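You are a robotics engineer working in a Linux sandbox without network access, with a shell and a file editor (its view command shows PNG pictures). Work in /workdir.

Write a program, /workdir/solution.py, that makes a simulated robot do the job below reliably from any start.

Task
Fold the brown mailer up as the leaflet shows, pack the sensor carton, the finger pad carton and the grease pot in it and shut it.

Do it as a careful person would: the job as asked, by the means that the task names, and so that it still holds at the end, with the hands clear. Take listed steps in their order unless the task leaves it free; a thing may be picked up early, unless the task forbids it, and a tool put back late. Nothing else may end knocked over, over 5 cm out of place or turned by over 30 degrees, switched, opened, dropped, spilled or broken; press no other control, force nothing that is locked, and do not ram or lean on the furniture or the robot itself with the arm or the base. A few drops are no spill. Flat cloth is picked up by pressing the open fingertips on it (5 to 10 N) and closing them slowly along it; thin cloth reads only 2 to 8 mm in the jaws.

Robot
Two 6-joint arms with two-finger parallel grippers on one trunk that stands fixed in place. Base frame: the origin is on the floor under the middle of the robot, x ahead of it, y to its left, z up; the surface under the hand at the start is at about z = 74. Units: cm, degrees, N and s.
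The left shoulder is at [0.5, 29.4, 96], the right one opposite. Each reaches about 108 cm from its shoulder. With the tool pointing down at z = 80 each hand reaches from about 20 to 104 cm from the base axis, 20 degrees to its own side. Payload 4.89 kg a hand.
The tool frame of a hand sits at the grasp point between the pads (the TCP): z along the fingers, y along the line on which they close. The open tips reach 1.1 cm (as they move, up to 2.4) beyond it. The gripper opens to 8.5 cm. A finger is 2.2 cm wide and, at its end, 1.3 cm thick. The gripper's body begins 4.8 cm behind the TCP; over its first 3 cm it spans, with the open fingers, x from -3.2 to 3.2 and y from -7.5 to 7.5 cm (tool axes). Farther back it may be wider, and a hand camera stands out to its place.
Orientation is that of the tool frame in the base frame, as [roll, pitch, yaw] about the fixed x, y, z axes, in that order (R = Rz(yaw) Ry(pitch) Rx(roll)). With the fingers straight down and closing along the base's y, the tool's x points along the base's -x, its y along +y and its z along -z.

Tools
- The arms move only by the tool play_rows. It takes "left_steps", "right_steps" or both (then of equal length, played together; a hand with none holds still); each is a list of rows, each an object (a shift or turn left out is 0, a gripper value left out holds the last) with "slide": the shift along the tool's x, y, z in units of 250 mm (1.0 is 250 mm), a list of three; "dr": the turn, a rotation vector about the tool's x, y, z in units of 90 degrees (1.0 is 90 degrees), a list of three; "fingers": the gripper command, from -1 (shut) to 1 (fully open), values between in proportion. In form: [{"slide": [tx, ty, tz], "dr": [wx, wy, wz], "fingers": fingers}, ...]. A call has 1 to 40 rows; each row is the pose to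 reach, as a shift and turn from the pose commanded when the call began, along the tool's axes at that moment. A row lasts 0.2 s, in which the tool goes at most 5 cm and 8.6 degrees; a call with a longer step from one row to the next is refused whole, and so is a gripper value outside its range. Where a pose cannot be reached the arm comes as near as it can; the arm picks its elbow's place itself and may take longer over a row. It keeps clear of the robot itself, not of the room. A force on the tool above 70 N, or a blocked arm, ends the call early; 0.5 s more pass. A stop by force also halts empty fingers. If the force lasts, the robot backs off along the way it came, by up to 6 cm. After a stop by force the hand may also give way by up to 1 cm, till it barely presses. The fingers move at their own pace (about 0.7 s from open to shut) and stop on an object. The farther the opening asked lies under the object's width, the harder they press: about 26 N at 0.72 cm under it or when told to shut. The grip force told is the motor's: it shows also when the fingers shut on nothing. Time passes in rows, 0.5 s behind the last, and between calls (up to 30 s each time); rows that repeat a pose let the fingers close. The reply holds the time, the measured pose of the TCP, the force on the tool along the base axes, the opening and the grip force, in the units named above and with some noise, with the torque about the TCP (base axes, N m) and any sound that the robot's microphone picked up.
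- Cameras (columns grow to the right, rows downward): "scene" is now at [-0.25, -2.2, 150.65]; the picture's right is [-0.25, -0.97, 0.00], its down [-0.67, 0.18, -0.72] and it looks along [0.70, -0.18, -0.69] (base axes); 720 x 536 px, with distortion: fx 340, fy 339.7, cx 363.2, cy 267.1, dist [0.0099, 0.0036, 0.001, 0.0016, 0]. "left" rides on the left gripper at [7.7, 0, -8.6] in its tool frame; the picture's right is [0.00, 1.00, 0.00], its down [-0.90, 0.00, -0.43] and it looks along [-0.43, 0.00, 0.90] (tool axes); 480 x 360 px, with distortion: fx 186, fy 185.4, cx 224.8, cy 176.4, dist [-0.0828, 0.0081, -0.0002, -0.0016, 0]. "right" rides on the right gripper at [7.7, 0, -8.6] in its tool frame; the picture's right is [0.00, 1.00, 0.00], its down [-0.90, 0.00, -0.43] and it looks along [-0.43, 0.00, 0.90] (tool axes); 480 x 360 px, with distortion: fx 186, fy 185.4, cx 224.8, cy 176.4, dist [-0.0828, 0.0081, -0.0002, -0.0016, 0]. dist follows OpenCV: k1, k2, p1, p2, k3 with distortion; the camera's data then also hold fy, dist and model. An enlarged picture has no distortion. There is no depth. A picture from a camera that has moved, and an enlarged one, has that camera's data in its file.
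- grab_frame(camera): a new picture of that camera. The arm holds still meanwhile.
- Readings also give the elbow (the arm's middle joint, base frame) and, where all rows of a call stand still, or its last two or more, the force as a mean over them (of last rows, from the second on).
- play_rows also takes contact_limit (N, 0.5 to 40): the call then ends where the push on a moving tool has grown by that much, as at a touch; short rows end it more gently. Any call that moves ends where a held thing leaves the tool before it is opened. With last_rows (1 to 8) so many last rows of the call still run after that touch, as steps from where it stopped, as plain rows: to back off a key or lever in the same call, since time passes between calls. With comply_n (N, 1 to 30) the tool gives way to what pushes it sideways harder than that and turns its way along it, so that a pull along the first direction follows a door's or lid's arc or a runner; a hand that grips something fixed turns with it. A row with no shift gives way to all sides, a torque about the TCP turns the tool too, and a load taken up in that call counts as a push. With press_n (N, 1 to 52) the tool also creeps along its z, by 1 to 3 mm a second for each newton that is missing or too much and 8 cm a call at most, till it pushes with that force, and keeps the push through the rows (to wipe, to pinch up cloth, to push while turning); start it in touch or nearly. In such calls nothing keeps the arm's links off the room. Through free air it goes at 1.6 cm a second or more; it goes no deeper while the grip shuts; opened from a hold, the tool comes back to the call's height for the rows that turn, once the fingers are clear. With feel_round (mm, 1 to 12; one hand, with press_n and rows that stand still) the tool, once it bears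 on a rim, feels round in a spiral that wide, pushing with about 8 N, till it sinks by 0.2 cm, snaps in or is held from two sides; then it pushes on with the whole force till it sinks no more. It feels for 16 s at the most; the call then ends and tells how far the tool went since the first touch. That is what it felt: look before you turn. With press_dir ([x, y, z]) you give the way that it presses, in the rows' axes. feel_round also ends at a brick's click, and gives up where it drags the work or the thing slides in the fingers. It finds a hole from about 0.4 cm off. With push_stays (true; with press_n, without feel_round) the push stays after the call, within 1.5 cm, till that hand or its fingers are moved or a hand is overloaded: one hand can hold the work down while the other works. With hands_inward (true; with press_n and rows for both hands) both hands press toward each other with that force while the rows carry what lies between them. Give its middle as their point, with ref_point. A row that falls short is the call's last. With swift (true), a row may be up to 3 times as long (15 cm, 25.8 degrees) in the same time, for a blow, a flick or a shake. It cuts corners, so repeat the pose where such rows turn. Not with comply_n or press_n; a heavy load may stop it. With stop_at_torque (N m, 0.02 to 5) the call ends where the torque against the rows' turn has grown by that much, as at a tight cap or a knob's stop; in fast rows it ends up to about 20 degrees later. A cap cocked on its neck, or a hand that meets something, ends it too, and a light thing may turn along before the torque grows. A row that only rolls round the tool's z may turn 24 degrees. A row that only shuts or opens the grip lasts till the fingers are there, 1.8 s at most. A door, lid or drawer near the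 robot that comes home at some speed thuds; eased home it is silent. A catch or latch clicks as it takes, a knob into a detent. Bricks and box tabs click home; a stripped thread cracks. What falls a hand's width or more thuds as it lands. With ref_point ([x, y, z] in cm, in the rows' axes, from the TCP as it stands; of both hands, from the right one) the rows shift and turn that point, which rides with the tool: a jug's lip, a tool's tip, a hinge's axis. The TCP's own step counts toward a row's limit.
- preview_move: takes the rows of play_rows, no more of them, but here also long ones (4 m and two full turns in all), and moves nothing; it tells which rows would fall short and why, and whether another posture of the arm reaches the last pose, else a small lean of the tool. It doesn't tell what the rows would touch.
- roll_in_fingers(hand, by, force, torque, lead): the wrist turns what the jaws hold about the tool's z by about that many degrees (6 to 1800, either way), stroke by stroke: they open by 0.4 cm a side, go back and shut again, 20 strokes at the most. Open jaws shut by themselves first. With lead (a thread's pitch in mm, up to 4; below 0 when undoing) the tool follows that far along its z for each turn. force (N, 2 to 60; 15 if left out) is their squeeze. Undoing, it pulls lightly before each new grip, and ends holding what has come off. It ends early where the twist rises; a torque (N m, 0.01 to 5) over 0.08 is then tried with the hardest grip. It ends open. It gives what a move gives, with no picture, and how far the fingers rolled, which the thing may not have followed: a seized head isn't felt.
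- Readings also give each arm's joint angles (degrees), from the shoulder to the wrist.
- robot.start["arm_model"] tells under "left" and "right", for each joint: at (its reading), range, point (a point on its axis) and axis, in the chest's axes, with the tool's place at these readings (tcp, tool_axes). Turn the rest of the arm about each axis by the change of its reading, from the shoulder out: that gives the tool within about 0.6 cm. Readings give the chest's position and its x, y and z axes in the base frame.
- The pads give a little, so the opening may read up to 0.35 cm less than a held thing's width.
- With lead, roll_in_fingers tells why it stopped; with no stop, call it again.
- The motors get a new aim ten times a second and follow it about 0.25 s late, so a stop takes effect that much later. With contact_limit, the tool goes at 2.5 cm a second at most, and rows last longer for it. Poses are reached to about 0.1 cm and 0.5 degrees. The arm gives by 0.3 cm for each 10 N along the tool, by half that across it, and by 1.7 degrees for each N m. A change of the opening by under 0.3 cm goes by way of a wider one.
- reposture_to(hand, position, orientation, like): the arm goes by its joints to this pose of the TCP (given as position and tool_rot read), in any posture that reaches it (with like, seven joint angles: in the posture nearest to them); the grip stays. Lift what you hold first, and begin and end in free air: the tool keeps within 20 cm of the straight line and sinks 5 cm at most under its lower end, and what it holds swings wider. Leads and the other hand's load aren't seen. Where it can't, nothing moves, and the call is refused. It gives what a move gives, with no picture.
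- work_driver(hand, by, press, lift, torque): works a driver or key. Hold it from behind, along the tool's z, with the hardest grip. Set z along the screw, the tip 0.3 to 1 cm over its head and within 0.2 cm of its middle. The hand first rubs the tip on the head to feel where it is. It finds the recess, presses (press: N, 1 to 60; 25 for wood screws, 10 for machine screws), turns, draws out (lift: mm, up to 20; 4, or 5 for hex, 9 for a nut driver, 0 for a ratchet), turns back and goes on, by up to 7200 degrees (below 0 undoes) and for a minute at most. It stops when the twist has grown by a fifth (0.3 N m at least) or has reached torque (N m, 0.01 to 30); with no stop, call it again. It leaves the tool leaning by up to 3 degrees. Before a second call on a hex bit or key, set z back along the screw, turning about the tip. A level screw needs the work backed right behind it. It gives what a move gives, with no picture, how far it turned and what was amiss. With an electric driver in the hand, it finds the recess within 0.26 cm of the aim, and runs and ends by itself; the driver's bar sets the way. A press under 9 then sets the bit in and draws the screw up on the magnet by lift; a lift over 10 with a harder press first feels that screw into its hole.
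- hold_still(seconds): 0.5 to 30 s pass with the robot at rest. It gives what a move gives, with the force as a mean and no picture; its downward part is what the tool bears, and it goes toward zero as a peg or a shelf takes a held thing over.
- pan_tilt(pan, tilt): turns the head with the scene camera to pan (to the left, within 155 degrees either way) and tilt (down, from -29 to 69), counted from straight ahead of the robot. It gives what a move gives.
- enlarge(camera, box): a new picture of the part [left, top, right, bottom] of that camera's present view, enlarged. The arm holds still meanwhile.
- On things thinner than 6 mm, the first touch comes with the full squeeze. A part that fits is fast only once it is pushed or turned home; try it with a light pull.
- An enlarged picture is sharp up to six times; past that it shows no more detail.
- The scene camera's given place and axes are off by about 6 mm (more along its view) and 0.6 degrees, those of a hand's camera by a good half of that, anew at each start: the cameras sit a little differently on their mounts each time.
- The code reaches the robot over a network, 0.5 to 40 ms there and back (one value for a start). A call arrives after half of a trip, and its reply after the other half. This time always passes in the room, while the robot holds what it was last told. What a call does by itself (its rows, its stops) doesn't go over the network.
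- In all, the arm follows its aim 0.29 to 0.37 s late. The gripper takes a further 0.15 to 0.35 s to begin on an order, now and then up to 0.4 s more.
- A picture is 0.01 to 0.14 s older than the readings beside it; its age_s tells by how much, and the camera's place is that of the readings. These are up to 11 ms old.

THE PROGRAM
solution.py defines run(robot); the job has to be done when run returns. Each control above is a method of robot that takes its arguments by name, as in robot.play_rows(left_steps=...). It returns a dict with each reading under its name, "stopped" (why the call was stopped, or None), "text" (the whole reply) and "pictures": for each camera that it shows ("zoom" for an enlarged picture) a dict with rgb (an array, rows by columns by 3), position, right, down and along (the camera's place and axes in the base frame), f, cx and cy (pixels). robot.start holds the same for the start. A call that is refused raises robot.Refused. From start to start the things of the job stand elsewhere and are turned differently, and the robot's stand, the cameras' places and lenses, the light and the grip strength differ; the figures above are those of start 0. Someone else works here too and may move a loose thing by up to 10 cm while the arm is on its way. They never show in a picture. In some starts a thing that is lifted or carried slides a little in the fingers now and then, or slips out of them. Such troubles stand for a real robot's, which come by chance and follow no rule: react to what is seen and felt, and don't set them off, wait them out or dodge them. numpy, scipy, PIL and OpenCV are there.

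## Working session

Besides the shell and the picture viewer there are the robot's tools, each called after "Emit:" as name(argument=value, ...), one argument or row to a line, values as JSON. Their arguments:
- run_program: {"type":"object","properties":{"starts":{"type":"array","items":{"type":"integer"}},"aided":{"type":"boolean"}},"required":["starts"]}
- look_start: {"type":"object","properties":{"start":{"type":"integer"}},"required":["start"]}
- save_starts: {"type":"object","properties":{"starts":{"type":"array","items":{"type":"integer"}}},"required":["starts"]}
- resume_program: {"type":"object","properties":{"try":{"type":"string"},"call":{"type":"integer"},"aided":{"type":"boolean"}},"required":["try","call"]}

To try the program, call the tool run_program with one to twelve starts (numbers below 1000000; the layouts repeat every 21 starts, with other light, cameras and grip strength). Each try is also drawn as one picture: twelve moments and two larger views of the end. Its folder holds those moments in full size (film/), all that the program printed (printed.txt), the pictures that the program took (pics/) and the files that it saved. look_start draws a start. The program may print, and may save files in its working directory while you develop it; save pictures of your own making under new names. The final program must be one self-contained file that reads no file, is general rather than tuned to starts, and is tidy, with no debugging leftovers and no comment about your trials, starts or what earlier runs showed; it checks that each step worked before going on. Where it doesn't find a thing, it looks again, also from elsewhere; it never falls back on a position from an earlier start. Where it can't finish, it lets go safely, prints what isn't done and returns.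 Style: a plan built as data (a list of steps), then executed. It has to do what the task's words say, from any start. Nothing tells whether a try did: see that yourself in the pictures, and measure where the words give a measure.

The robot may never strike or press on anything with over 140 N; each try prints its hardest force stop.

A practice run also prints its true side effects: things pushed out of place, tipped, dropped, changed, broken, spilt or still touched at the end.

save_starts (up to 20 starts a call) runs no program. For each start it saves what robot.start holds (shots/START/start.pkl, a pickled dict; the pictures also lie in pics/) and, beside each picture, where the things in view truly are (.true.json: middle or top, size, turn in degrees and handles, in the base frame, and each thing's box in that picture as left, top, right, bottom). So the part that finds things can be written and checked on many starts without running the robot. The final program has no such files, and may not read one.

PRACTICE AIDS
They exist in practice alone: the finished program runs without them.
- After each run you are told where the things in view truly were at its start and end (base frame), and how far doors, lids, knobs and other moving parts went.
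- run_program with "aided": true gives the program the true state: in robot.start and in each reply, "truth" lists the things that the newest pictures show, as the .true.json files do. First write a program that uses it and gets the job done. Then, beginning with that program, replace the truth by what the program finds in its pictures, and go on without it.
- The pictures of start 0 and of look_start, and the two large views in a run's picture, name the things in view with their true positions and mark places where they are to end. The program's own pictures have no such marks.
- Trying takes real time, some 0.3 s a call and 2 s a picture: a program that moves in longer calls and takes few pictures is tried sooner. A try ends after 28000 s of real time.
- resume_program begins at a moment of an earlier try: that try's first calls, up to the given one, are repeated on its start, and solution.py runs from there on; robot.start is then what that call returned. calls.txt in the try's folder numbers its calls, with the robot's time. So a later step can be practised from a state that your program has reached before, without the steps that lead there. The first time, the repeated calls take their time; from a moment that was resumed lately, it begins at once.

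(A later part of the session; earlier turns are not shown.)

```bash
cd /workdir/src; cat b_poses.py g_run.py; cat ../sec; cat ../build
```

```text
# --------------------------------------------------------------------------------- hand poses, in the mailer's frame

BACK_WALL_AT_REST = 88.


def spoke(out, deg):
    """The direction that is turned up by an angle from a level one."""
    return np.array([out[0] * cos(deg), out[1] * cos(deg), sin(deg)])


def pushing(point, normal, R):
    """Closed fingers that touch the plane through a point from the side of its normal."""
    slant, half = (unit(normal) @ R)[:2], np.array([1.1, 1.3])
    corner = -half * np.clip(slant * 4, -1, 1)
    return tip_at(point + unit(normal) * (half @ abs(slant) + corner @ slant), R, 0., corner)


def standing(u, v, R):
    """Closed fingers with their lowest corner on the card."""
    return tip_at([u, v, CARD + 1.1 * abs(R[2, 0]) + 1.3 * abs(R[2, 1])], R)


def aside(side):
    return tip_at([side * 19, -8, 14], attitude(FRONT))


def flap_holder(side, camera=1, lean=15., out=12.8):
    """Open fingertips on a side wall that still lies flat."""
    return tip_at([side * out, 0, CARD + 1.1 * sin(lean)], attitude([side * camera, 0], lean), 7.)


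def floor_holder(side):
    """Closed fingers on the floor, between the ears of their own end."""
    return standing(side * 4.7, -1.3, attitude(FRONT, 15))


def rim_holder(side, overhang):
    """Closed fingers on the front end of a finished side wall; with no overhang the lid's wing passes them."""
    return tip_at([side * (8.7 - overhang), -3.6, 5.45 + overhang * .4], attitude([side, 0], 22), 0., (-1.1, 0))


def ridge(u, wall, lid):
    """A point of the tuck flap's crease, for the angles of back wall and lid to the table."""
    return np.array([u, 5.1, CARD / 2]) + 5.18 * spoke((0, 1), wall) + 9.97 * spoke((0, 1), lid)


def over_ridge(side, u, wall, lid, deep, lean=0., opening=0.):
    """Fingers astride the tuck flap's crease, their ends deep beyond it (or short of it, below 0)."""
    R = attitude([side, 0], lean, (0, 1))
    return tip_at(ridge(side * u, wall, lid) + R[:, 2] * deep, R, opening)


def on_tuck(side, lid, tuck, opening=0.):
    return over_ridge(side, 3., BACK_WALL_AT_REST, lid, -1.8, 90. - lid - tuck, opening)


def on_lid(side, opening=0.):
    return tip_at(ridge(side * 3., BACK_WALL_AT_REST, 90) - UP, attitude([side, 0], 20), opening)


def behind_ear(side, end, angle):
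    """The finger behind an ear of the front (end -1) or back (end 1) wall, for the ear's angle.

    It pushes low, so as not to tip the wall, but for the last ear, whose wall is propped by then.
    """
    along = np.array([side * cos(angle), -end * sin(angle), 0])
    normal = np.array([side * sin(angle), end * cos(angle), 0])
    propped = (side, end) == (LEFT, -1)
    if end < 0:
        swing = np.interp(angle, [-10, 20, 120], [-20, 10, 85])
        camera = [-side * cos(swing), -sin(swing)]
        R = attitude(camera, np.interp(angle, [55, 90, 130], [2 if propped else 18, 13, 8]), normal)
    else:
        swing = np.interp(angle, [20, 120], [10, 85])
        camera = [side * cos(swing), -sin(swing)]
        R = attitude(camera, np.interp(angle, [0, 60, 120], [42, 30, 14]), np.add(camera, [side * .6, 0]))
    height = np.interp(angle, [50, 90, 130, 155], [3.1 if propped else 2.3, 2.3, 2.3, 1.1])
    hinge = np.array([side * 8.85, end * 5.1, height])
    return pushing(hinge + along * np.interp(angle, [40, 90], [3.3, 2.6]) + normal * CARD / 2, normal, R)


def ear_sweep(side, end):
    """The finger's way round an ear's edge and on, till the ear is bent well past square."""
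    sweep = [behind_ear(side, end, angle) for angle in [*range(10, 151, 10), 159]]
    if end < 0:
        return [behind_ear(side, end, angle) for angle in range(-60, 10, 10)] + sweep
    return [sweep[0].shifted([side * du, dv, 0]) for du, dv in ((3.5, 5.7), (-1.1, 5.3), (-.2, 2.5))] + sweep


def beyond_tab(side):
    """Closed fingers by the end of a side wall that still lies flat."""
    return pushing(np.array([side * 21, 0, 2.]), (side, 0, 0), attitude([side, 0]))


def outer_pad(side, point, lean, opening):
    """Fingers that lean outward, with the lower edge of the outer pad at a point."""
    return tip_at(point + spoke((-side, 0), lean) * opening / 2, attitude(FRONT, lean, [side, 0]), opening)


def astride_wall(side, height, lean, opening, out=0.):
    """Open fingers over a side wall, the outer one against it."""
    return outer_pad(side, np.array([side * (9.37 + out), 1., height]), lean, opening)


def round_wall(side, height, opening):
    """Upright fingers on both faces of a finished side wall."""
    return tip_at([side * 8.88, 1., height], attitude(FRONT), opening)


def behind_wing(side, angle):
    along, normal = np.array([side * cos(angle), -sin(angle), 0]), np.array([side * sin(angle), cos(angle), 0])
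    hinge = ridge(side * 8.27, BACK_WALL_AT_REST, 90) * (1, 1, 0) + UP * 11.6
    return pushing(hinge + along * 3.4 + normal * CARD / 2, normal, attitude(FRONT, 60, [side, 0]))


def behind_lid(side, lid, down, lean, opening):
    """Open fingers, the far one with its end on the outside of the lid, some way down from the tuck flap."""
    point = (ridge(side, BACK_WALL_AT_REST, lid) - down * spoke((0, 1), max(lid, 90 + lean))
             + CARD / 2 * spoke((0, 1), lid - 90))
    return tip_at(point - spoke((0, 1), lean) * opening / 2, attitude([side, 0], lean, FRONT), opening)


def across_corner(side, lid, tuck, down_lid, down_tuck):
    """One finger's end on the outside of the lid and the other's on the outside of the tuck flap."""
    corner = ridge(side, BACK_WALL_AT_REST, lid)
    far = corner - down_lid * spoke((0, 1), lid) + CARD / 2 * spoke((0, 1), lid - 90)
    near = corner + down_tuck * spoke((0, 1), lid + tuck) + CARD / 2 * spoke((0, 1), lid + tuck - 90)
    R = attitude([side, 0], heading((far - near)[1:]), FRONT)
    return tip_at((far + near) / 2, R, float(np.linalg.norm(far - near)))



# ---------------------------------------------------------------------------------------------------------- the plan

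Step = namedtuple('Step', 'name action arguments creases', defaults=[(), {}])
PLAN = [
    Step('find the mailer and the items', Job.survey),
    Step('slide the blank to where both hands reach it', Job.arrange),
    Step('bring the far items near', Job.bring_near),
    Step('check the cameras against the blank', Job.calibrate),
    Step('raise the back wall', Job.raise_back_wall, (), {'back wall': 88, 'lid': -38}),
    Step('raise the front wall', Job.raise_front_wall, (), {'front wall': 90}),
    Step('fold the right ears in', Job.fold_ears, (RIGHT,), {'right front ear': 90, 'right back ear': 90}),
    Step('fold the left ears in', Job.fold_ears, (LEFT,), {'left front ear': 90, 'left back ear': 90}),
    Step('raise and crease the left side wall', Job.crease_side_wall, (LEFT,)),
    Step('lock the left side wall', Job.lock_side_wall, (LEFT,), {'left outer wall': 90}),
    Step('raise and crease the right side wall', Job.crease_side_wall, (RIGHT,)),
    Step('lock the right side wall', Job.lock_side_wall, (RIGHT,), {'right outer wall': 90}),
    Step('see that both side walls hold', Job.check_side_walls),
    Step('pack the sensor carton at the right end', Job.pack, (SENSOR, 2.5, RIGHT)),
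    Step('pack the finger pad carton at the left end', Job.pack, (FINGER_PADS, -2.7, LEFT)),
    Step('pack the grease pot between them', Job.pack, (POT, -.2)),
    Step('see that all is packed', Job.check_packing),
    Step("fold the lid's wings and tuck flap", Job.fold_lid_flaps, (),
         {'lid': -22, 'tuck flap': 64, 'left lid wing': 88, 'right lid wing': 88}),
    Step('shut the lid', Job.shut_lid, (), {'lid': 90}),
    Step('square the front wall', Job.square_front, (), {'lid': 90}),
]


def perform(job, step):
    """Does a step and checks its creases, with a fresh look and another go after trouble; gives whether it worked."""
    for job.attempt in range(TRIES + 1):
        try:
            if job.attempt:
                job.recover(step.creases)
            step.action(job, *step.arguments)
            if step.creases:
                job.expect(step.creases)
            return True
        except Trouble as trouble:
            failed(job, trouble)  #D
            print(f'Trying to {step.name}: {trouble}.')
    return False


def run(robot):
    robot.start.setdefault('pictures', {})  #D
    job = Job(robot)
    for index, step in enumerate(PLAN):
        if skip(job, index, step): continue  #D
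        if not perform(job, step):
            print('Not done:', '; '.join(each.name for each in PLAN[index:]))
            break
    else:
        print('The mailer is folded, packed and shut.')
    try:
        job.withdraw()
    except Trouble as trouble:
        print(f'The hands could not go all the way back: {trouble}.')
    ended(job)  #D
#!/bin/bash
# sec RUN from to
awk -v a="^== $2 " -v b="^== $3 " '$0~a{p=1} $0~b{p=0} p' /workdir/runs/$1/log.txt | grep -v '^==' | sed -E 's/^#([0-9]+) [0-9]+s /\1 /; s/  +/ /g' | cut -c1-${4:-110} | tr '\n' '|'; echo
#!/usr/bin/env python3
"""build [final] [until=N] [resume=RUN:STEP]"""
import sys,glob,re,py_compile,pickle
a=dict((x.split('=')+[''])[:2] for x in sys.argv[1:])
t=''.join(open(f).read() for f in sorted(glob.glob('/workdir/src/[a-g]_*.py')))
if 'final' in a:
    t=''.join(l for l in t.splitlines(True) if not l.rstrip().endswith('#D'))
    t=re.sub(r'\n{4,}','\n\n\n',t)
else:
    st=None
    if 'resume' in a:
        run,k,*n=a['resume'].split(':'); d=glob.glob(f"/workdir/runs/{run}*")[0]; st=pickle.dumps(dict(pickle.load(open(f'{d}/state_{k}.pkl','rb')),index=int((n or [k])[0]))); print('try',d.split('/')[-1],'call',pickle.loads(st)['ncall'])
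    t+=open('/workdir/src/x_debug.py').read()+f"RESUME = {st!r}\nUNTIL = {a.get('until',99)}\n"
open('/workdir/solution.py','w').write(t); py_compile.compile('/workdir/solution.py',doraise=True); print(len(t.splitlines()),'lines')
```

```bash
cd /workdir; ./sec 053_start191 4 5; echo ------; ./sec 053_start183 18 99
```

```text
55 held 1.00 0.17 rF[-0 -4 41]| feel -0.01/1 -0.02/1 -0.00/2| bite 9.3|61 42 -0.06 9.5 lF[-4 8 5] TF=40|64 50 lF[0 3 1] L=4 TF=43|69 pinched lF[1 0 1] lo0.20 L=0 TF=90|70 upright lF[9 1 2] BW=84 L=9 TF=-3 e[-0.13 -0.05 1.2]|71 opened lF[-1 1 -1] BW=79 TF=30|73 pinched lF[1 0 2] lo0.19 BW=34 L=80 TF=-24|75 over lF[3 0 2] BW=40 L=112 TF=-63|82 found 0.60 85 -35 rF[-0 -0 1] lF[-0 0 0] e[-0.05 0.07 0.1]| ex back wall 30 3.5/4.3|TROUBLE the back wall is not seen where it should stand ['expect:1288']|82 failed|86 found 0.61 BW=30 L=66 TF=-8 e[-0.05 0.08 0.2]| lid 963/0.70 953/0.68 966/0.71 1011/0.91 859/0.61|87 found 0.91 24 72 e[-0.04 0.06 0.1]|94 held 0.79 0.17 rF[0 -4 42]|97 pinched lo0.20|98 upright lF[3 0 0] L=59 TF=1|99 opened lF[-0 -0 0]|101 pinched lo0.19|102 unbuckled lF[2 2 -3] BW=82 FW=4 L=6|104 over lF[2 0 7] BW=154 L=-64 RBE=-45|111 found 0.84 95 -39 rF[-1 -0 0] lF[-1 0 1] RBE=-22 e[-0.01 0.03 0.2]| ex back wall -50 3.8/4.7|TROUBLE the back wall is not seen where it should stand ['expect:1288']|111 failed|115 found 0.84 BW=87 LBE=-22 L=-19 e[-0.00 0.05 0.2]| lid 837/0.60 881/0.61 865/0.61 1129/0.80 1144/0.87|116 found 0.87 94 -30 e[-0.01 0.05 0.3]|122 held 0.87 0.16 rF[-0 -2 42]|125 pinched lo0.19|126 upright lF[3 -1 -3] BW=91 L=-3|127 opened lF[-1 -0 -0]|129 pinched lF[1 -0 1] lo0.19|131 over lF[0 0 5] BW=162 L=-72 RBE=-74|138 found 0.94 96 -38 rF[-0 0 -0] lF[-0 -0 0] LBE=-41 e[-0.02 0.07 0.1]| ex back wall 95 5.6/4.8| ex lid 35 3.8/4.5|
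------
413 held 0.83 0.50 rF[1 1 -0]|415 shutting L=31|416 shutting LLW=93 L=50|417 shutting|418 shutting TF=68|419 shutting TF=82|420 shutting L=52 TF=99|421 shutting rF[-0 -2 2] TF=118|422 shutting L=59|423 shutting L=67|424 shutting rF[0 2 2] LLW=97 L=72|425 shutting L=74 TF=98|426 shutting LLW=103 L=79|427 shutting rF[-0 0 4] LLW=109 L=82 TF=95 f(-4.9 0.6 1.2 0)|428 shutting rF[2 3 11] LLW=113 f(-4.6 0.6 1.2 1)|433 found 1.00 rF[0 -1 0] lF[-1 0 0] LLW=89 e[-0.20 0.25 -0.2]| covers -1 159 179 192 207 229 248 268 289 307 323 335 329 326|437 found 1.00 90 e[-0.20 0.25 -0.2]| ex lid 85 6.1/5.2|441 held 1.00 0.52 lF[1 0 22]|442 ready|443 squared FW=88 e[-0.28 0.43 0.9]|445 off|448 found 1.00 90 lF[0 -0 0] e[-0.21 0.28 -0.3]| ex lid 85 6.0/5.2|451 end|
```

```bash
cd /workdir; ./sec 053_start183 13 18 150; echo; ls runs/053_start183 runs/053_start183/film; tail -30 runs/053_start183/printed.txt; cat src/x_debug.py
```

```text
310 at [-43.7 18.3]|#313 sight s left 0.96 (90.0 20.3 120.0) e[-0.16 -0.26 -0]|316 gripped 4.02|318 set down 4.02 0.00 s(2.7 0.7 1.3 0)|#321 sight s left 0.94 (63.0 -21.4 78.3) e[-0.11 -0.16 0]|321 at [3. 0.7] e[0.26 0.11 -0.1]|#323 sight s left 0.93 (63.0 -21.4 78.7) e[-0.14 -0.18 1]|323 aside 3.1 0.7 2.0|#330 sight s left 0.90 (62.5 -23.8 77.5) e[-0.13 -0.17 -0]|330 aside 5.5 0.7 2.0 s(5.1 0.7 1.3 0)|330 at [-33.3 17.6]|#332 sight f left 0.92 (87.1 10.7 13.6) e[-0.26 0.14 1]|335 gripped 3.60|337 set down 3.60 0.00 f(-3.0 0.5 1.3 0)|#340 sight f left 0.89 (63.8 -15.4 77.3) e[-0.29 -0.04 -1]|340 at [-2.9 0.3] e[-0.36 0.06 -0.1] f(-2.7 0.5 1.2 0)|#342 sight f left 0.91 (63.8 -15.5 77.7) e[-0.31 -0.05 -0]|342 aside -2.9 0.3 1.8|#349 sight f left 0.87 (64.3 -12.9 77.6) e[-0.37 -0.04 -0]|349 aside -5.5 0.3 1.8 f(-5.2 0.6 1.2 0)|349 at [24.3 14.1]|#352 sight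 g right 0.95 (71.6 -45.0 -1.5) e[-0.19 -0.08 0]|355 gripped 3.99|357 set down 3.99 1.30 g(0.2 0.6 2.7 -86)|#360 sight g right 0.94 (63.6 -18.2 -0.5) e[-0.05 -0.03 0]|360 at [-0.1 0.6] g(0.1 0.6 1.4 -85)|#363 sight s right 0.89 (62.6 -23.3 77.1) e[-0.10 -0.15 -1]|#364 sight f right 0.87 (64.4 -13.0 77.5) e[-0.23 0.04 -0]|#365 sight g right 0.95 (63.5 -18.3 -4.4) e[-0.06 -0.06 0]|367 found 0.85 e[-0.18 0.22 -0.0]|371 held 0.90 0.48 lF[1 0 22]|374 pinched ro0.19 L=-31 TF=18|375 upright rF[-1 1 -4] lF[-0 -3 23] L=9 TF=-3|376 opened rF[0 0 -0] lF[1 1 21] TF=-0|378 pinched ro0.23|383 wing over lF[-0 -1 -1] LLW=149 L=5 e[-0.10 -0.26 0.1]|386 pinched rF[-0 -2 1] ro0.19 lo0.24 LLW=88|392 wing over lF[-0 1 1] RLW=148|395 pinched ro0.20 lo0.24 RLW=88|401 held 1.00 0.55 lF[2 -2 22]|404 pinched rF[0 -0 3] ro0.21 BW=85|406 tuck over L=-47 TF=121|411 found 1.00 -13 68 88 88 lF[-1 -1 22] BW=91 L=-19 TF=64 e[-0.19 0.21 -0.1]| ex lid -15 7.9/6.4| ex tuck flap 85 3.3/3.3| ex left lid wing 105 2.0/1.5| ex right lid wing 100 2.1/0.9|

runs/053_start183:
calls.txt
film
film.png
log.txt
pics
printed.txt
solution.py
state_1.pkl
state_10.pkl
state_11.pkl
state_12.pkl
state_13.pkl
state_14.pkl
state_15.pkl
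state_16.pkl
state_17.pkl
state_18.pkl
state_19.pkl
state_2.pkl
state_3.pkl
state_4.pkl
state_5.pkl
state_6.pkl
state_7.pkl
state_8.pkl
state_9.pkl
view_000_left.pkl
view_000_right.pkl
view_000_scene.pkl
view_002_right.pkl
view_003_left.pkl
view_005_scene.pkl
view_006_scene.pkl
view_008_right.pkl
view_016_right.pkl
view_018_right.pkl
view_027_right.pkl
view_028_scene.pkl
view_030_right.pkl
view_039_right.pkl
view_041_right.pkl
view_049_right.pkl
view_052_left.pkl
view_060_left.pkl
view_062_left.pkl
view_070_left.pkl
view_074_right.pkl
view_077_right.pkl
view_080_right.pkl
view_082_left.pkl
view_083_scene.pkl
view_088_left.pkl
view_115_scene.pkl
view_116_scene.pkl
view_120_scene.pkl
view_121_scene.pkl
view_122_scene.pkl
view_128_left.pkl
view_145_scene.pkl
view_151_left.pkl
view_166_scene.pkl
view_171_left.pkl
view_183_scene.pkl
view_188_right.pkl
view_200_scene.pkl
view_205_right.pkl
view_241_right.pkl
view_258_scene.pkl
view_263_left.pkl
view_293_left.pkl
view_310_scene.pkl
view_313_left.pkl
view_321_left.pkl
view_323_left.pkl
view_330_left.pkl
view_332_left.pkl
view_340_left.pkl
view_342_left.pkl
view_349_left.pkl
view_352_right.pkl
view_360_right.pkl
view_363_right.pkl
view_364_right.pkl
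view_365_right.pkl
view_367_scene.pkl
view_371_left.pkl
view_401_left.pkl
view_411_scene.pkl
view_413_left.pkl
view_433_scene.pkl
view_435_left.pkl
view_437_scene.pkl
view_441_left.pkl
view_448_scene.pkl

runs/053_start183/film:
00_0s.png
01_53s.png
02_93s.png
03_122s.png
04_179s.png
05_251s.png
06_360s.png
07_501s.png
08_688s.png
09_809s.png
10_947s.png
11_1087s.png
Trying to raise the back wall: the back wall is not seen where it should stand.
The mailer is folded, packed and shut.


import pickle, traceback, time, os
LOG = open('log.txt', 'w')
feel = []; TRUTH = {}; SEEN = set(); NCALL = [0]; JOB = [None]; STEP = ['']
def note(*a):
    print(*[x if not isinstance(x, Frame) else f'({x.x:.1f} {x.y:.1f} {x.yaw:.1f})' for x in a], file=LOG, flush=True)
def take_truth(r):
    if r.get('truth') is not None and r.get('truth') != []:
        SEEN.clear()
        for t in r['truth']:
            n = t['name'].replace('brown mailer ', '')
            if n in TRUTH and 'now' not in t and 'inside' not in n and math.dist(t['centre'], TRUTH[n]['centre']) > 1.5 and JOB[0] and min(math.dist(r.get(h + '_position', (0, 0, 0)), t['centre']) for h in ('left', 'right')) > (16 if 'mailer' in n else 4) and 'left_position' in r:
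                note(f'#{NCALL[0]} JUMP', n, TRUTH[n]['centre'], t['centre'], np.round(r['left_position']), np.round(r['right_position']))
            TRUTH[n] = t; SEEN.add(n)
def noted(rig, tool, r):
    NCALL[0] += 1; take_truth(r)
    if r.get('stopped') and 'changed by' not in r['stopped']: note(f'#{NCALL[0]}   stop:', r['stopped'][11:75])
    extra = [l for l in r['text'].split('\n') if 'heard' in l or 'short' in l]
    if extra: note('   !!', ' | '.join(extra)[:160])
def true_frame():
    m = TRUTH.get('brown mailer')
    if not m: return None
    A = [[0, 0]]; B = [m['centre'][:2]]
    for k, uv in {'left outer wall': (-9.08, 0), 'right outer wall': (9.08, 0), 'front wall': (0, -5.1), 'back wall': (0, 5.1)}.items():
        if k in SEEN: A.append(uv); B.append(TRUTH[k]['pivot'][:2])
    A = np.array(A) @ [1, 1j]; B = np.array(B) @ [1, 1j]
    w = np.sum((B - B.mean()) * np.conj(A - A.mean())) + 70 * np.exp(1j * math.radians(m['yaw'])); w /= abs(w); c = B.mean() - w * A.mean()
    return Frame(c.real, c.imag, 74., math.degrees(np.angle(w)))
LAST = {}
def show(job, tag):
    rig = job.rig; out = [f"#{NCALL[0]} {rig.reading['t']:.0f}s {tag}"]; F = job.frame
    for s in NAMES:
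        f = job.force(s)
        if np.linalg.norm(f - LAST.get(s, 0)) > 2.5: out.append(f"{NAMES[s][0]}F[{f[0]:.0f} {f[1]:.0f} {f[2]:.0f}]"); LAST[s] = f
    for s in NAMES:
        if rig.reading[NAMES[s] + '_finger_force'] > 3 and tag.startswith('pinch') and rig.pose(s).opening > .05: out.append(f"{NAMES[s][0]}o{rig.pose(s).opening:.2f}")
    for k, t in sorted(TRUTH.items()):
        if 'now' in t and k in SEEN and abs(t['now'] - LAST.get(k, 0)) >= 2.5:
            LAST[k] = t['now']; out.append(''.join(w[0] for w in k.split()).upper() + f"={t['now']:.0f}")
    T = true_frame()
    if T:
        e = [*F.local(T.origin)[:2], wrap(T.yaw - F.yaw)]
        if tag.startswith(('found', 'calib', 'survey')) or np.abs((np.array(e) - LAST.get('e', 0)) / [1, 1, 5]).max() > .18:
            out.append(f'e[{e[0]:.2f} {e[1]:.2f} {e[2]:.1f}]'); LAST['e'] = np.array(e)
        for it in ITEMS:
            if it.name in SEEN:
                t = TRUTH[it.name]; q = T.local(t['centre'])
                if abs(q[0]) < 11 and abs(q[1]) < 8 and np.linalg.norm(q - LAST.get(it, 99)) > .3:
                    LAST[it] = q; out.append(f"{it.name[0]}({q[0]:.1f} {q[1]:.1f} {q[2]:.1f} {wrap(t['yaw'] - T.yaw, 180):.0f})")
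    note(*out)
def sighted(job, item, camera, fit, frame):
    t = TRUTH.get(item.name); e = ''
    if t and frame: e = f"e[{frame.x - t['centre'][0]:.2f} {frame.y - t['centre'][1]:.2f} {0 if item.round else wrap(frame.yaw - t['yaw'], 180):.0f}]"
    note(f'#{NCALL[0]} sight {item.name[0]} {camera} {fit:.2f}', frame, e)
def seen(rig, camera, picture, balls):
    job = JOB[0]
    pickle.dump(dict(camera=camera, picture={k: v for k, v in picture.items() if k != 'rgb'}, png=cv2.imencode('.png', np.asarray(picture['rgb']))[1], balls=balls, mount=rig.mounts[camera],
                     truth=dict(TRUTH), true=true_frame() and tuple(true_frame()), step=STEP[0], frame=job.frame and tuple(job.frame), folds=dict(job.folds)), open(f'view_{NCALL[0]:03d}_{camera}.pkl', 'wb'))
def unsafe(rig, paths):
    poses = dict(rig.aims); g = 99
    for k in range(max(map(len, paths.values()))):
        poses.update({side: path[k] for side, path in paths.items() if k < len(path)}); g = min(g, gap(*(arm_balls(s, p) for s, p in poses.items())))
    note('UNSAFE gap', round(g, 1), [(s, round(min(posture(s, p).spare for p in v), 1), round(max(abs(posture(s, p).roll) for p in v))) for s, v in paths.items()])
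def failed(job, trouble):
    note('TROUBLE', trouble, [f'{f.name}:{f.lineno}' for f in traceback.extract_tb(trouble.__traceback__)][1:])
    if job.frame: show(job, 'failed')
def ended(job):
    if job.frame: show(job, 'end')
def skip(job, index, step):
    if JOB[0] is None:
        JOB[0] = job; take_truth(job.rig.robot.start)
        if RESUME:
            st = pickle.loads(RESUME); NCALL[0] = st['ncall']; LAST['from'] = st['index']
            job.frame, job.goal, job.near, job.folds = Frame(*st['frame']), Frame(*st['goal']), st['near'], st['folds']
            job.table = Table(np.unpackbits(st['top'])[:GRID[..., 0].size].reshape(GRID.shape[:2]) > 0, {ITEMS[i]: Frame(*f) for i, f in st['items0']})
            job.table.items = {ITEMS[i]: Frame(*f) for i, f in st['items']}
            job.rig.mounts = st['mounts']; job.rig.lenses = {c: dict(l, rgb=np.zeros(l['rgb'], np.uint8)) for c, l in st['lenses'].items()}
            job.rig.lens_poses = {s: Pose(*p) for s, p in st['lens_poses'].items()}; job.rig.aims = {s: Pose(*p) for s, p in st['aims'].items()}
    if index < LAST.get('from', 0) or index > UNTIL: return True
    STEP[0] = step.name; note(f'== {index} {step.name} at call {NCALL[0]}')
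    if job.table:
        LAST.setdefault('items0', [(ITEMS.index(i), tuple(f)) for i, f in job.table.items.items()])
        pickle.dump(dict(ncall=NCALL[0], index=index, frame=tuple(job.frame), goal=tuple(job.goal), near=job.near, folds=job.folds, top=np.packbits(job.table.bare), items0=LAST['items0'],
                         items=[(ITEMS.index(i), tuple(f)) for i, f in job.table.items.items()], mounts=job.rig.mounts, lenses={c: dict(l, rgb=np.shape(l['rgb'])) for c, l in job.rig.lenses.items()},
                         lens_poses={s: tuple(p) for s, p in job.rig.lens_poses.items()}, aims={s: tuple(p) for s, p in job.rig.aims.items()}), open(f'state_{index}.pkl', 'wb'))
    return False
```

```bash
cd /workdir; for d in runs/053_*; do echo $(basename $d); ./sec $(basename $d) 18 19 | tr '|' '\n' | grep -E 'shutting|TROUBLE|covers' | tail -7 | tr '\n' '|'; echo; done; ./sec 050_start179 4 5 | cut -c1-700
```

```text
053_start174
427 shutting L=67 TF=112|428 shutting L=73 TF=109|429 shutting TF=98|430 shutting L=78|431 shutting L=84 TF=94|432 shutting L=89 TF=90| covers -1 70 115 155 197 236 262 287 310 330 348 356 355 352|
053_start175
434 shutting L=81 TF=95|435 shutting L=86|436 shutting|437 shutting|438 shutting|439 shutting L=90 TF=89| covers -1 110 146 172 203 239 265 287 305 325 341 352 354 352|
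053_start177
422 shutting rF[3 -1 1] L=69 TF=113|423 shutting LLW=96 L=73 TF=106|424 shutting rF[1 0 2] L=75 TF=99|425 shutting LLW=100 L=79|426 shutting LLW=104 L=84 TF=94|427 shutting LLW=89 L=91 TF=89| covers -1 98 127 156 189 217 238 261 283 303 318 333 339 337|
053_start178
389 shutting L=68 TF=118|390 shutting LLW=95 L=73 TF=115|391 shutting rF[0 1 1] TF=98|392 shutting LLW=98 L=79|393 shutting rF[1 1 5] LLW=106 L=83 TF=94|394 shutting rF[0 -0 1] LLW=89 L=91 TF=88| covers -1 73 125 158 193 230 254 277 299 319 338 351 355 353|
053_start181
414 shutting L=66|415 shutting rF[0 0 2] L=72|416 shutting L=75 TF=98|417 shutting rF[0 -0 -0] LLW=94 L=79|418 shutting rF[-1 -1 3] L=84 TF=94|419 shutting rF[0 0 -0] LLW=89 L=90 TF=90| covers -1 68 124 160 192 227 254 278 300 320 337 350 354 353|
053_start183
423 shutting L=67|424 shutting rF[0 2 2] LLW=97 L=72|425 shutting L=74 TF=98|426 shutting LLW=103 L=79|427 shutting rF[-0 0 4] LLW=109 L=82 TF=95 f(-4.9 0.6 1.2 0)|428 shutting rF[2 3 11] LLW=113 f(-4.6 0.6 1.2 1)| covers -1 159 179 192 207 229 248 268 289 307 323 335 329 326|
053_start184
420 shutting L=67|421 shutting LLW=91 L=72|422 shutting TF=98|423 shutting L=80|424 shutting L=86 TF=92|425 shutting L=91 TF=89| covers -1 237 258 261 266 278 282 290 299 313 327 342 346 345|
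053_start191
420 shutting L=69 TF=111|421 shutting lF[1 0 2] L=73 TF=107|422 shutting L=76 TF=99|423 shutting L=80|424 shutting L=86 TF=93|425 shutting L=91 TF=89| covers 1 82 131 164 196 225 249 272 294 317 335 352 360 358|
053_start200
395 shutting L=68|396 shutting lF[-2 1 2] L=73 TF=117|397 shutting L=76 TF=98|398 shutting L=80|399 shutting L=86 TF=92|400 shutting lF[1 0 1] L=91 TF=89| covers 1 108 142 176 209 241 266 289 313 333 351 363 364 364|
053_start201
401 shutting lF[-0 -2 2] L=67|402 shutting lF[-0 2 1] L=72 TF=110|403 shutting rF[-0 -1 23] L=75 TF=98|404 shutting L=79|405 shutting lF[-0 -1 -0] L=85 TF=93|406 shutting L=90 TF=89| covers -1 162 184 205 233 261 280 296 314 328 344 356 359 357|
053_start203
387 shutting L=67 TF=115|388 shutting L=73|389 shutting lF[0 1 1] TF=99|390 shutting rF[2 0 22] lF[-1 -1 0] L=78 e[-0.10 0.16 -0.3]|391 shutting L=84 TF=94|392 shutting L=90 TF=90| covers -1 89 129 162 195 230 254 276 298 317 336 349 352 350|
053_start206
383 shutting lF[0 1 1] L=67 TF=118|384 shutting L=73 TF=112|385 shutting L=76 TF=98|386 shutting L=79|387 shutting L=85 TF=93|388 shutting L=90 TF=90| covers 1 104 144 175 207 239 262 285 305 325 342 355 357 354|
#99 JUMP mailer leaflet [86.2, 53.1, 87.3] [88.2, 53.1, 87.3] [73. 37. 78.] [44. 9. 90.]|103 held 1.00 0.24 rF[2 -4 43]| feel 0.01/0 -0.02/1 0.05/-0 0.05/-0| bite 10.4|110 42 -0.17 8.7 lF[-2 8 5] TF=42|113 50 lF[0 4 1] L=5|118 pinched lF[0 -2 1] lo0.17 L=-0 TF=89|122 pinched lF[3 1 1] lo0.19 BW=53 L=55 TF=-18|124 over L=94 TF=-56|132 found 0.79 100 -36 rF[0 -0 0] lF[1 -1 -2] e[-0.03 -0.04 0.1]| ex back wall 40 1.2/3.9|TROUBLE the back wall is not seen where it should stand ['expect:1254']|132 failed|136 found 0.74 BW=34 L=54 TF=-8 e[-0.01 -0.00 0.2]|137 found 0.76 45 35 e[0.02 0.01 0.1]|144 held 0.86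 0.23 rF[-1 -3 41]|147 pinched lo0.20 L=47 TF=17|151 pinched lF[-1 0 1] lo0.19 BW=45 L=66 TF=
```

```bash
cd /workdir; cat src/c_eyes.py; cat src/t_common.py; cat ot
```

```text
# ------------------------------------------------------------------------------------------------------------ seeing

CELL = .5
GRID = np.stack(np.meshgrid(np.arange(10, 135, CELL), np.arange(-110, 110, CELL), indexing='ij'), -1)


def on_grid(values, points):
    """Reads a map of the table's plane at points."""
    index = (np.asarray(points)[..., :2] - GRID[0, 0]) / CELL
    return ndimage.map_coordinates(values, np.moveaxis(index, -1, 0), order=1, mode='nearest')


def sample(image, pixels):
    pixels = np.clip(pixels, -9, 9999).astype(np.float32)
    return cv2.remap(image, pixels[..., 0], pixels[..., 1], cv2.INTER_LINEAR, borderMode=cv2.BORDER_CONSTANT)


def painted(shape, polygons):
    mask = np.zeros(shape[:2], np.uint8)
    for polygon in polygons:
        cv2.fillPoly(mask, [np.round(np.clip(polygon, -9999, 9999) * 8).astype(np.int32)], 1, shift=3)
    return mask.astype(np.float32)


def slopes_of(image):
    smooth = cv2.GaussianBlur(image, (0, 0), 1.)
    return np.array([cv2.Sobel(smooth, cv2.CV_32F, *order) / 8 for order in ((1, 0), (0, 1))])


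class View:
    """A picture with its camera's place. The mount is that camera's error: a shift and a turn along its own axes."""

    def __init__(self, camera, picture, mount, balls):
        self.camera, self.mount, self.lens = camera, mount, picture
        self.position = np.array(picture['position'], float)
        self.axes = np.column_stack([picture['right'], picture['down'], picture['along']])
        self.logs = np.log(cv2.GaussianBlur(np.asarray(picture['rgb'], np.float32), (0, 0), .8) + 10)
        self.tone = self.logs @ np.float32([1, .3, -1])
        self.slopes = slopes_of(self.logs[..., 1])
        self.clear = np.pad(np.ones(np.subtract(self.tone.shape, 4), np.float32), 2)
        centres = (balls[:, :3] - self.position) @ self.axes
        for centre, radius in zip(centres, balls[:, 3] * 1.2):
            if centre[2] > radius * 1.2:
                across = unit(np.cross(centre, (0, 1, 0)))
                rim = [centre + radius * (across * cos(a) + np.cross(unit(centre), across) * sin(a))
                       for a in range(0, 360, 30)]
                self.clear *= 1 - painted(self.clear.shape, [self.pixels(np.array(rim))])

    def pixels(self, rays):
        x, y = (np.clip(rays[..., i] / np.maximum(rays[..., 2], .1), -1.9, 1.9) for i in (0, 1))
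        lens = self.lens
        if lens.get('dist') is not None:
            k1, k2, p1, p2, k3 = lens['dist']
            r2 = x * x + y * y
            gain = 1 + r2 * (k1 + r2 * (k2 + r2 * k3))
            x, y = (x * gain + 2 * p1 * x * y + p2 * (r2 + 2 * x * x),
                    y * gain + 2 * p2 * x * y + p1 * (r2 + 2 * y * y))
        return np.stack([lens['cx'] + lens['f'] * x, lens['cy'] + lens.get('fy', lens['f']) * y], -1) - .5

    def project(self, points, mount=None):
        mount = self.mount if mount is None else mount
        return self.pixels(((points - self.position) @ self.axes - mount[:3]) @ cv2.Rodrigues(np.radians(mount[3:]))[0])

    def scale(self, points):
        """Pixels to a cm at the points."""
        return self.lens['f'] / np.maximum((points - self.position) @ self.axes[:, 2], 1.)

    def plane(self, height):
        """The pixels of the grid's points on a level plane."""
        return self.project(np.dstack([GRID, np.full(GRID.shape[:2], height)]))

    def silhouette(self, faces):
        """Those of the faces' outline points that lie on the visible silhouette, and their outward normals."""
        outlines = [self.project(face) for face in faces]
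        mask, pixels = painted(self.tone.shape, outlines), np.vstack(outlines)
        ahead = np.vstack([np.roll(outline, -1, 0) - outline for outline in outlines])
        behind = np.vstack([outline - np.roll(outline, 1, 0) for outline in outlines])
        lengths = np.linalg.norm(ahead, axis=1) + 1e-6
        normals = ahead[:, ::-1] * (1, -1) / lengths[:, None]
        straight = (ahead * behind).sum(1) > .9 * lengths * np.linalg.norm(behind, axis=1)
        steps = np.maximum(.12 * self.scale(np.vstack(faces)), 1.3)[:, None, None] * np.array([-3, -1, 1, 3])[:, None]
        probes = pixels[:, None] + normals[:, None] * steps
        inward = sample(mask, probes) @ [1, 1, -1, -1]
        keep = straight & (abs(inward) > 1.6) & (sample(self.clear, probes).min(1) > .5)
        return np.flatnonzero(keep), (normals * np.sign(inward)[:, None])[keep]

    def unhidden(self, points, faces):
        """Whether each of the points lies behind none of the faces."""
        rays, pixels, free = points - self.position, self.project(points)[None], np.ones(len(points), bool)
        for face in faces:
            normal = np.linalg.svd(face - face[0], full_matrices=False)[2][2]
            beyond = (points - face[0]) @ normal / (rays @ normal + 1e-9) * np.linalg.norm(rays, axis=1)
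            free &= (beyond < .4) | (sample(painted(self.tone.shape, [self.project(face)]), pixels)[0] < .5)
        return free

    def edges(self, image, points, normals, reach):
        """The pixels where an image falls off along the normals within reach of the points, and how steeply."""
        if not len(points):
            return np.zeros((0, 2)), np.zeros(0)
        pixels, step = self.project(points), np.maximum(self.scale(points) * max(.05, reach / 25), .5)
        offsets = np.arange(-31, 32) * step[:, None]
        probes = pixels[:, None] + normals[:, None] * offsets[..., None]
        falls = -ndimage.gaussian_filter1d(sample(image, probes), 2., order=1, axis=1) * 5
        falls *= ndimage.minimum_filter1d(sample(self.clear, probes), 7, axis=1) > .99
        nearness = np.exp(-.5 * (offsets / (self.scale(points) * reach)[:, None]) ** 2)
        peaks = (falls >= np.roll(falls, 1, 1)) & (falls >= np.roll(falls, -1, 1))
        rows, best = np.arange(len(points)), np.argmax((np.tanh(falls / .25) * nearness * peaks)[:, 1:-1], 1) + 1
        before, peak, after = (falls[rows, best + k] for k in (-1, 0, 1))
        fine = np.clip((after - before) / (2 * (2 * peak - before - after) + 1e-6), -.5, .5)
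        return pixels + normals * (offsets[rows, best] + fine * step)[:, None], np.maximum(peak, 0)


def fit_outline(views, images, model, guess, spread, reaches=(1.5, 1., .6, .4, .3, .3)):
    """Fits a model's values, each known to within a spread, so that its silhouette lies on the images' edges.

    The model turns values into faces and the cameras' mounts. Gives the values and the part of the silhouette found.
    """
    guess, spread = np.append(guess, .05), np.append(spread, .05)
    values, support = guess.copy(), 0.
    for reach in reaches:
        faces, mounts = model(values[:-1])
        points, matches = np.vstack(faces), []
        for view, image in zip(views, images):
            view.mount = mounts.get(view.camera, view.mount)
            index, normals = view.silhouette(faces)
            matches.append((view, index, normals, *view.edges(image, points[index], normals, reach)))

        def misses(trial):
            outlines, trial_mounts = model(trial[:-1])
            dots = np.vstack(outlines)
            return np.concatenate([((found - seen.project(dots[which], trial_mounts.get(seen.camera))) * out).sum(1)
                                   / seen.scale(dots[which]) - trial[-1] for seen, which, out, found, _ in matches])

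        strength = np.clip(np.concatenate([match[-1] for match in matches]) / .06 - .3, 0, 1)
        if len(strength) < 12:
            return guess[:-1], 0.
        miss = misses(values)
        slopes = np.column_stack([(misses(values + nudge) - miss) * 100 for nudge in np.diag(spread / 100)])
        change = np.zeros(len(values))
        for _ in range(6):
            weights = strength / (1 + ((miss + slopes @ change) / (reach * .6)) ** 2) ** 2 / (reach * .6) ** 2
            normal = slopes.T @ (slopes * weights[:, None]) + np.eye(len(values))
            change = -np.linalg.solve(normal, slopes.T @ (weights * miss) + (values - guess) / spread)
        values += change * spread
        support = np.mean(strength * (abs(miss + slopes @ change) < .25))
    return values[:-1], support


def search_mailer(views, folds, centre, radius, spin):
    """Searches the table's plane for the mailer's silhouette, within a distance and a turn of a frame."""
    field = 0
    for view in views:
        pixels = view.plane(centre.z)
        slopes = slopes_of(sample(view.tone, pixels)) * cv2.erode(sample(view.clear, pixels), np.ones((5, 5)))
        field = field + slopes / (np.hypot(*slopes) + .03)
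    eye = views[0].position - centre.origin
    allowed = np.linalg.norm(GRID - centre[:2], axis=2) < radius
    faces, best = mailer_faces(folds), (-np.inf, None)
    for yaw in centre.yaw + np.arange(-spin, spin + 1, 4):
        turned = [face @ turn(UP, yaw).T for face in faces]
        shadows = [eye + (face - eye) * (eye[2] / (eye[2] - face[:, 2:])) for face in turned]
        kernels = slopes_of(painted((161, 161), [shadow[:, 1::-1] / CELL + 80 for shadow in shadows]))
        scores = sum(cv2.filter2D(part, -1, kernel) for part, kernel in zip(field, kernels)) * allowed
        if scores.max() > best[0]:
            best = (scores.max(), Frame(*GRID[np.unravel_index(scores.argmax(), scores.shape)], centre.z, yaw))
    return best[1]


def fit_mailer(views, frame, folds, loose=(), **options):
    """Refines the mailer's frame and the angles of its loose creases; also gives the part of its silhouette found."""
    def unpack(values):
        return Frame(*values[:2], frame.z, values[2]), {**folds, **dict(zip(loose, values[3:]))}

    def model(values):
        trial, angles = unpack(values)
        return [trial.point(face) for face in mailer_faces(angles)], {}

    guess = [frame.x, frame.y, frame.yaw, *(folds.get(name, 0.) for name in loose)]
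    values, support = fit_outline(views, [view.tone for view in views], model, guess, [2, 2, 5] + [8] * len(loose),
                                  **options)
    return *unpack(values), support


def crease_evidence(view, frame, folds, crease, angle):
    """How well a view's lines bear out the panels that hang on a crease, were it at an angle; below 0 they don't."""
    faces, swung = ([frame.point(face) for face in mailer_faces({**folds, crease: angle + more})] for more in (0, 10))
    points = np.vstack(faces)
    swing = np.linalg.norm(np.vstack(swung) - points, axis=1)
    own = (swing > .15) & (KDTree(points[swing < 1e-6]).query(points)[0] > .45)
    if not own.any():
        return 0.
    along = np.vstack([view.project(np.roll(face, -1, 0)) - view.project(np.roll(face, 1, 0)) for face in faces])[own]
    points, lengths = points[own], np.linalg.norm(along, axis=1) + 1e-6
    normals, scale = along[:, ::-1] * (1, -1) / lengths[:, None], view.scale(points)
    probes = view.project(points)[:, None] + normals[:, None] * np.outer(scale, np.linspace(-.25, .25, 5))[..., None]
    across = sum(sample(slopes, probes) * normals[:, [i]] for i, slopes in enumerate(view.slopes))
    weights = lengths / scale * (sample(view.clear, probes).min(1) > .5) * view.unhidden(points, faces)
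    return weights @ (np.tanh(abs(across).max(1) * scale / .3) - .4) / math.sqrt(weights.sum() + 4)


def footprint(frame, folds):
    """The map of the table's plane under the mailer."""
    return painted(GRID.shape, [((frame.point(face)[:, :2] - GRID[0, 0]) / CELL)[:, ::-1]
                                for face in mailer_faces(folds)]) > 0


def distance_to(cells):
    return ndimage.distance_transform_edt(~cells) * CELL


def against_table(view, bare, height):
    """A view's red, blue and brightness, as logarithms relative to the cells of the map where the table is bare."""
    pixels = view.plane(height)
    seen = bare & (sample(view.clear, pixels) > .99)
    logs = view.logs - np.median(sample(view.logs, pixels)[seen] if seen.sum() > 100 else view.logs.reshape(-1, 3), 0)
    return logs[..., 0] - logs[..., 1], logs[..., 2] - logs[..., 1], logs[..., 1]


def card_map(view, bare, frame):
    """The map of where a view shows card in front of the bare table (1), the table itself (-1), or neither (0)."""
    red, blue, _ = against_table(view, bare & ~footprint(frame, {}), frame.z)
    return sample(np.clip((red - blue) / .03 - 2.3, -1, 1) * view.clear, view.plane(frame.z)) * bare


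def card_cover(view, card, frame, folds):
    """The area of such a map that lies behind the mailer; it is greatest for the right angles."""
    silhouette = painted(view.tone.shape, [view.project(frame.point(face)) for face in mailer_faces(folds)])
    return (sample(silhouette, view.plane(frame.z)) * card).sum() * CELL ** 2


def near_sides(votes, frame):
    """The map of what lies behind those two edges of the table that face the robot."""
    steps = np.arange(-75, 75.)
    square, best = np.stack(np.meshgrid(steps, steps, [0], indexing='ij'), -1)[:, :, 0], (-np.inf, None)
    for yaw in heading(frame) - np.arange(0, 90, 1.):
        corner = frame._replace(yaw=yaw)
        sums = np.pad(on_grid(votes, corner.point(square)).cumsum(0).cumsum(1), ((1, 0), (1, 0)))
        far, left = 90, 90
        for _ in range(2):
            inner = sums[far, left] - sums[:75, [left]] - sums[far, :75] + sums[:75, :75]
            near, right = np.unravel_index(inner.argmax(), inner.shape)
            outer = sums[76:, 76:] - sums[near, 76:] - sums[76:, [right]] + sums[near, right]
            far, left = np.add(np.unravel_index(outer.argmax(), outer.shape), 76)
        if outer.max() > best[0]:
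            best = (outer.max(), Frame(*corner.point([near - 75.5, right - 75.5, 0]), yaw))
    return (((GRID - best[1][:2]) @ best[1].axes[:2, :2]) > 0).all(2)


def map_table(views, frame):
    """Maps the free part of the table top, the place of the flat blank included."""
    beside = distance_to(footprint(frame, {}))
    votes = 0
    for view in views:
        pixels = view.plane(frame.z)
        red, blue, light = (sample(image, pixels) for image in against_table(view, abs(beside - 4) < 2, frame.z))
        seen = sample(view.clear, pixels) > .99
        plain = ((abs(cv2.GaussianBlur(red - blue, (0, 0), 1.)) < .09) & (light > -.55) & (light < .25)
                 & (ndimage.gaussian_gradient_magnitude(light, 1.) < .03))
        labels = ndimage.label(ndimage.binary_opening(plain & seen, np.ones((4, 4))) | (beside < 3))[0]
        joined = (labels == labels[beside == 0].max()) & (plain | (beside < 2))
        votes = votes + np.where(ndimage.binary_dilation(joined, iterations=2), 1., np.where(plain, -.4, -1.)) * seen
    top = ((votes > 0) | (beside < 2)) & near_sides(np.clip(votes, -1, 1), frame)
    labels = ndimage.label(ndimage.binary_closing(top, np.ones((3, 3))))[0]
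    return labels == labels[beside == 0].max()


def item_images(view, item, bare, height):
    """How much each pixel has an item's colour, and guesses at its whole body, whose top may be pale with glare."""
    red, blue, light = against_table(view, bare, height)
    bright = np.clip(light / .2 - .6, 0, 1)
    strength = {'red': red - .05 + np.minimum(blue + .08, 0), 'blue': (blue - red) * .9,
                'yellow': (-blue - 1.7 * abs(red)) * (1.6 + 2.6 * bright)}[item.colour]
    colour = np.clip(strength / .25 - .3, 0, 1) * view.clear
    pale = bright * np.clip(1.7 - (red - blue) / .06, 0, 1) * view.clear
    bodies = [colour if item.round else np.minimum(colour + pale, 1)]
    if item.colour == 'yellow':
        beige = np.clip((red - blue) / .05 - .9, 0, 1) * np.clip((-blue - 1.4 * abs(red)) / .02, 0, 1) * view.clear
        bodies.append(np.minimum(bodies[0] + beige, 1))
    return colour, [np.maximum(body, ndimage.binary_fill_holes(body > .5)) for body in bodies]


def find_item(view, item, bare, height, region):
    """Looks for an item in a region of the map; gives how well it fits, from 0 to 1, and its frame."""
    colour, bodies = item_images(view, item, bare, height)
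    blobs = cv2.GaussianBlur(sample(colour, view.plane(height + item.height / 2)), (0, 0), 1.8 / CELL)
    peaks = (blobs == ndimage.maximum_filter(blobs, 9)) & (blobs > .04) & region
    faces, found = item.faces(), (0., None)
    corners = np.array([face[0] for face in faces[1:]])
    corners = np.vstack([corners, corners + UP * item.height])
    steps = np.arange(-9, 9.1, .2)

    def model(values):
        return [Frame(*values[:2], height, values[2]).point(face) for face in faces], {}

    for (x, y), body in itertools.product(GRID[peaks][np.argsort(-blobs[peaks])[:6]], bodies):
        centre = np.array([x, y, height + item.height / 2])
        pixel, scale = view.project(centre), view.scale(centre)
        window = pixel + np.stack(np.meshgrid(steps, steps), -1) * scale
        shows, clear, tinted = (sample(image, window) > .5 for image in (body, view.clear, colour))
        shows = ndimage.binary_closing(shows, np.ones((4, 4))) & (ndimage.distance_transform_edt(~tinted) < 17)
        labels = ndimage.label(shows)[0]
        blob = np.isin(labels, labels[30:61, 30:61][tinted[30:61, 30:61]]) & (labels > 0)
        weights = np.where(clear, 1., .3) * np.where(tinted, 1.5, np.where(blob, .6, 1.))

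        def match(frame):
            """The overlap of the blob with the item's silhouette."""
            hull = cv2.convexHull(((view.project(frame.point(corners)) - pixel) / scale * 5 + 45).astype(np.float32))
            inside = painted(blob.shape, [hull[:, 0]]) > 0
            return weights[inside & blob].sum() / weights[inside | blob].sum()

        best = Frame(x, y, height, 0.)
        for step in (1.2, .6, .3):
            trials = itertools.product((-step, 0, step), (-step, 0, step), range(0, 1 if item.round else 180, 15))
            best = max((Frame(best.x + dx, best.y + dy, height, yaw) for dx, dy, yaw in trials), key=match)
        values, _ = fit_outline([view], [body], model, [best.x, best.y, best.yaw], [1, 1, 15], (.6, .4, .3))
        refined = Frame(*values[:2], height, values[2])
        best = refined if match(refined) > match(best) - .05 else best
        found = max(found, (match(best), best), key=lambda each: each[0])
    return found

import pickle,glob,json,os,sys,time
from PIL import Image
def truth(s):
    T={}
    for f in glob.glob(f'/workdir/shots/{s}/pics/*.true.json'):
        for t in json.load(open(f))['things']: T[t['name']]=t
    return T
def read_pose(r,s):
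    n=NAMES[s]; return Pose(np.array(r[n+'_position']),Rotation.from_euler('xyz',r[n+'_tool_rot'],degrees=True).as_matrix(),r[n+'_opening'])
def start_views(s):
    r=pickle.load(open(f'/workdir/shots/{s}/start.pkl','rb'))
    balls=np.vstack([arm_balls(k,read_pose(r,k)) for k in NAMES])
    return [View(c,r['pictures'][c],np.zeros(6),balls) for c in ('scene','left','right')]
STARTS=sorted(map(int,os.listdir('/workdir/shots')))
def save(ims,cols,name='/workdir/v.png'):
    h=max(i.shape[0] for i in ims); w=max(i.shape[1] for i in ims); o=np.zeros((h*((len(ims)+cols-1)//cols),w*cols,3),np.uint8)
    for k,i in enumerate(ims): o[k//cols*h:k//cols*h+i.shape[0],k%cols*w:k%cols*w+i.shape[1]]=i
    Image.fromarray(o).save(name)
def overlay(v,faces,col=(0,255,0),im=None):
    if im is None: im=(v.lens['rgb']*(.6+.4*v.clear[...,None])).astype(np.uint8)
    i,n=v.silhouette(faces)
    for p in v.project(np.vstack(faces)[i]): cv2.circle(im,tuple(np.round(p).astype(int).tolist()),1,col,-1)
    return im
def load(run,call):
    f=glob.glob(f'/workdir/runs/{run}/view_{call:03d}_*.pkl')[0]; return load_file(f)
def load_file(f):
    d=pickle.load(open(f,'rb')); p=dict(d['picture'],rgb=cv2.imdecode(d['png'],1))
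    v=View(d['camera'],p,d['mount'],d['balls']); v.d=d; return v
def state(run,k):
    st=pickle.load(open(f'/workdir/runs/{run}/state_{k}.pkl','rb'))
    return st,Table(np.unpackbits(st['top'])[:GRID[..., 0].size].reshape(GRID.shape[:2]) > 0, {ITEMS[i]: Frame(*f) for i, f in st['items0']})
#!/bin/bash
mkdir -p /tmp/fake; cd /tmp/fake; f=$1; shift; cat /workdir/src/[a-f]_*.py /workdir/src/t_common.py /workdir/src/$f > t_$$.py; python3 t_$$.py "$@"; rm t_$$.py
```

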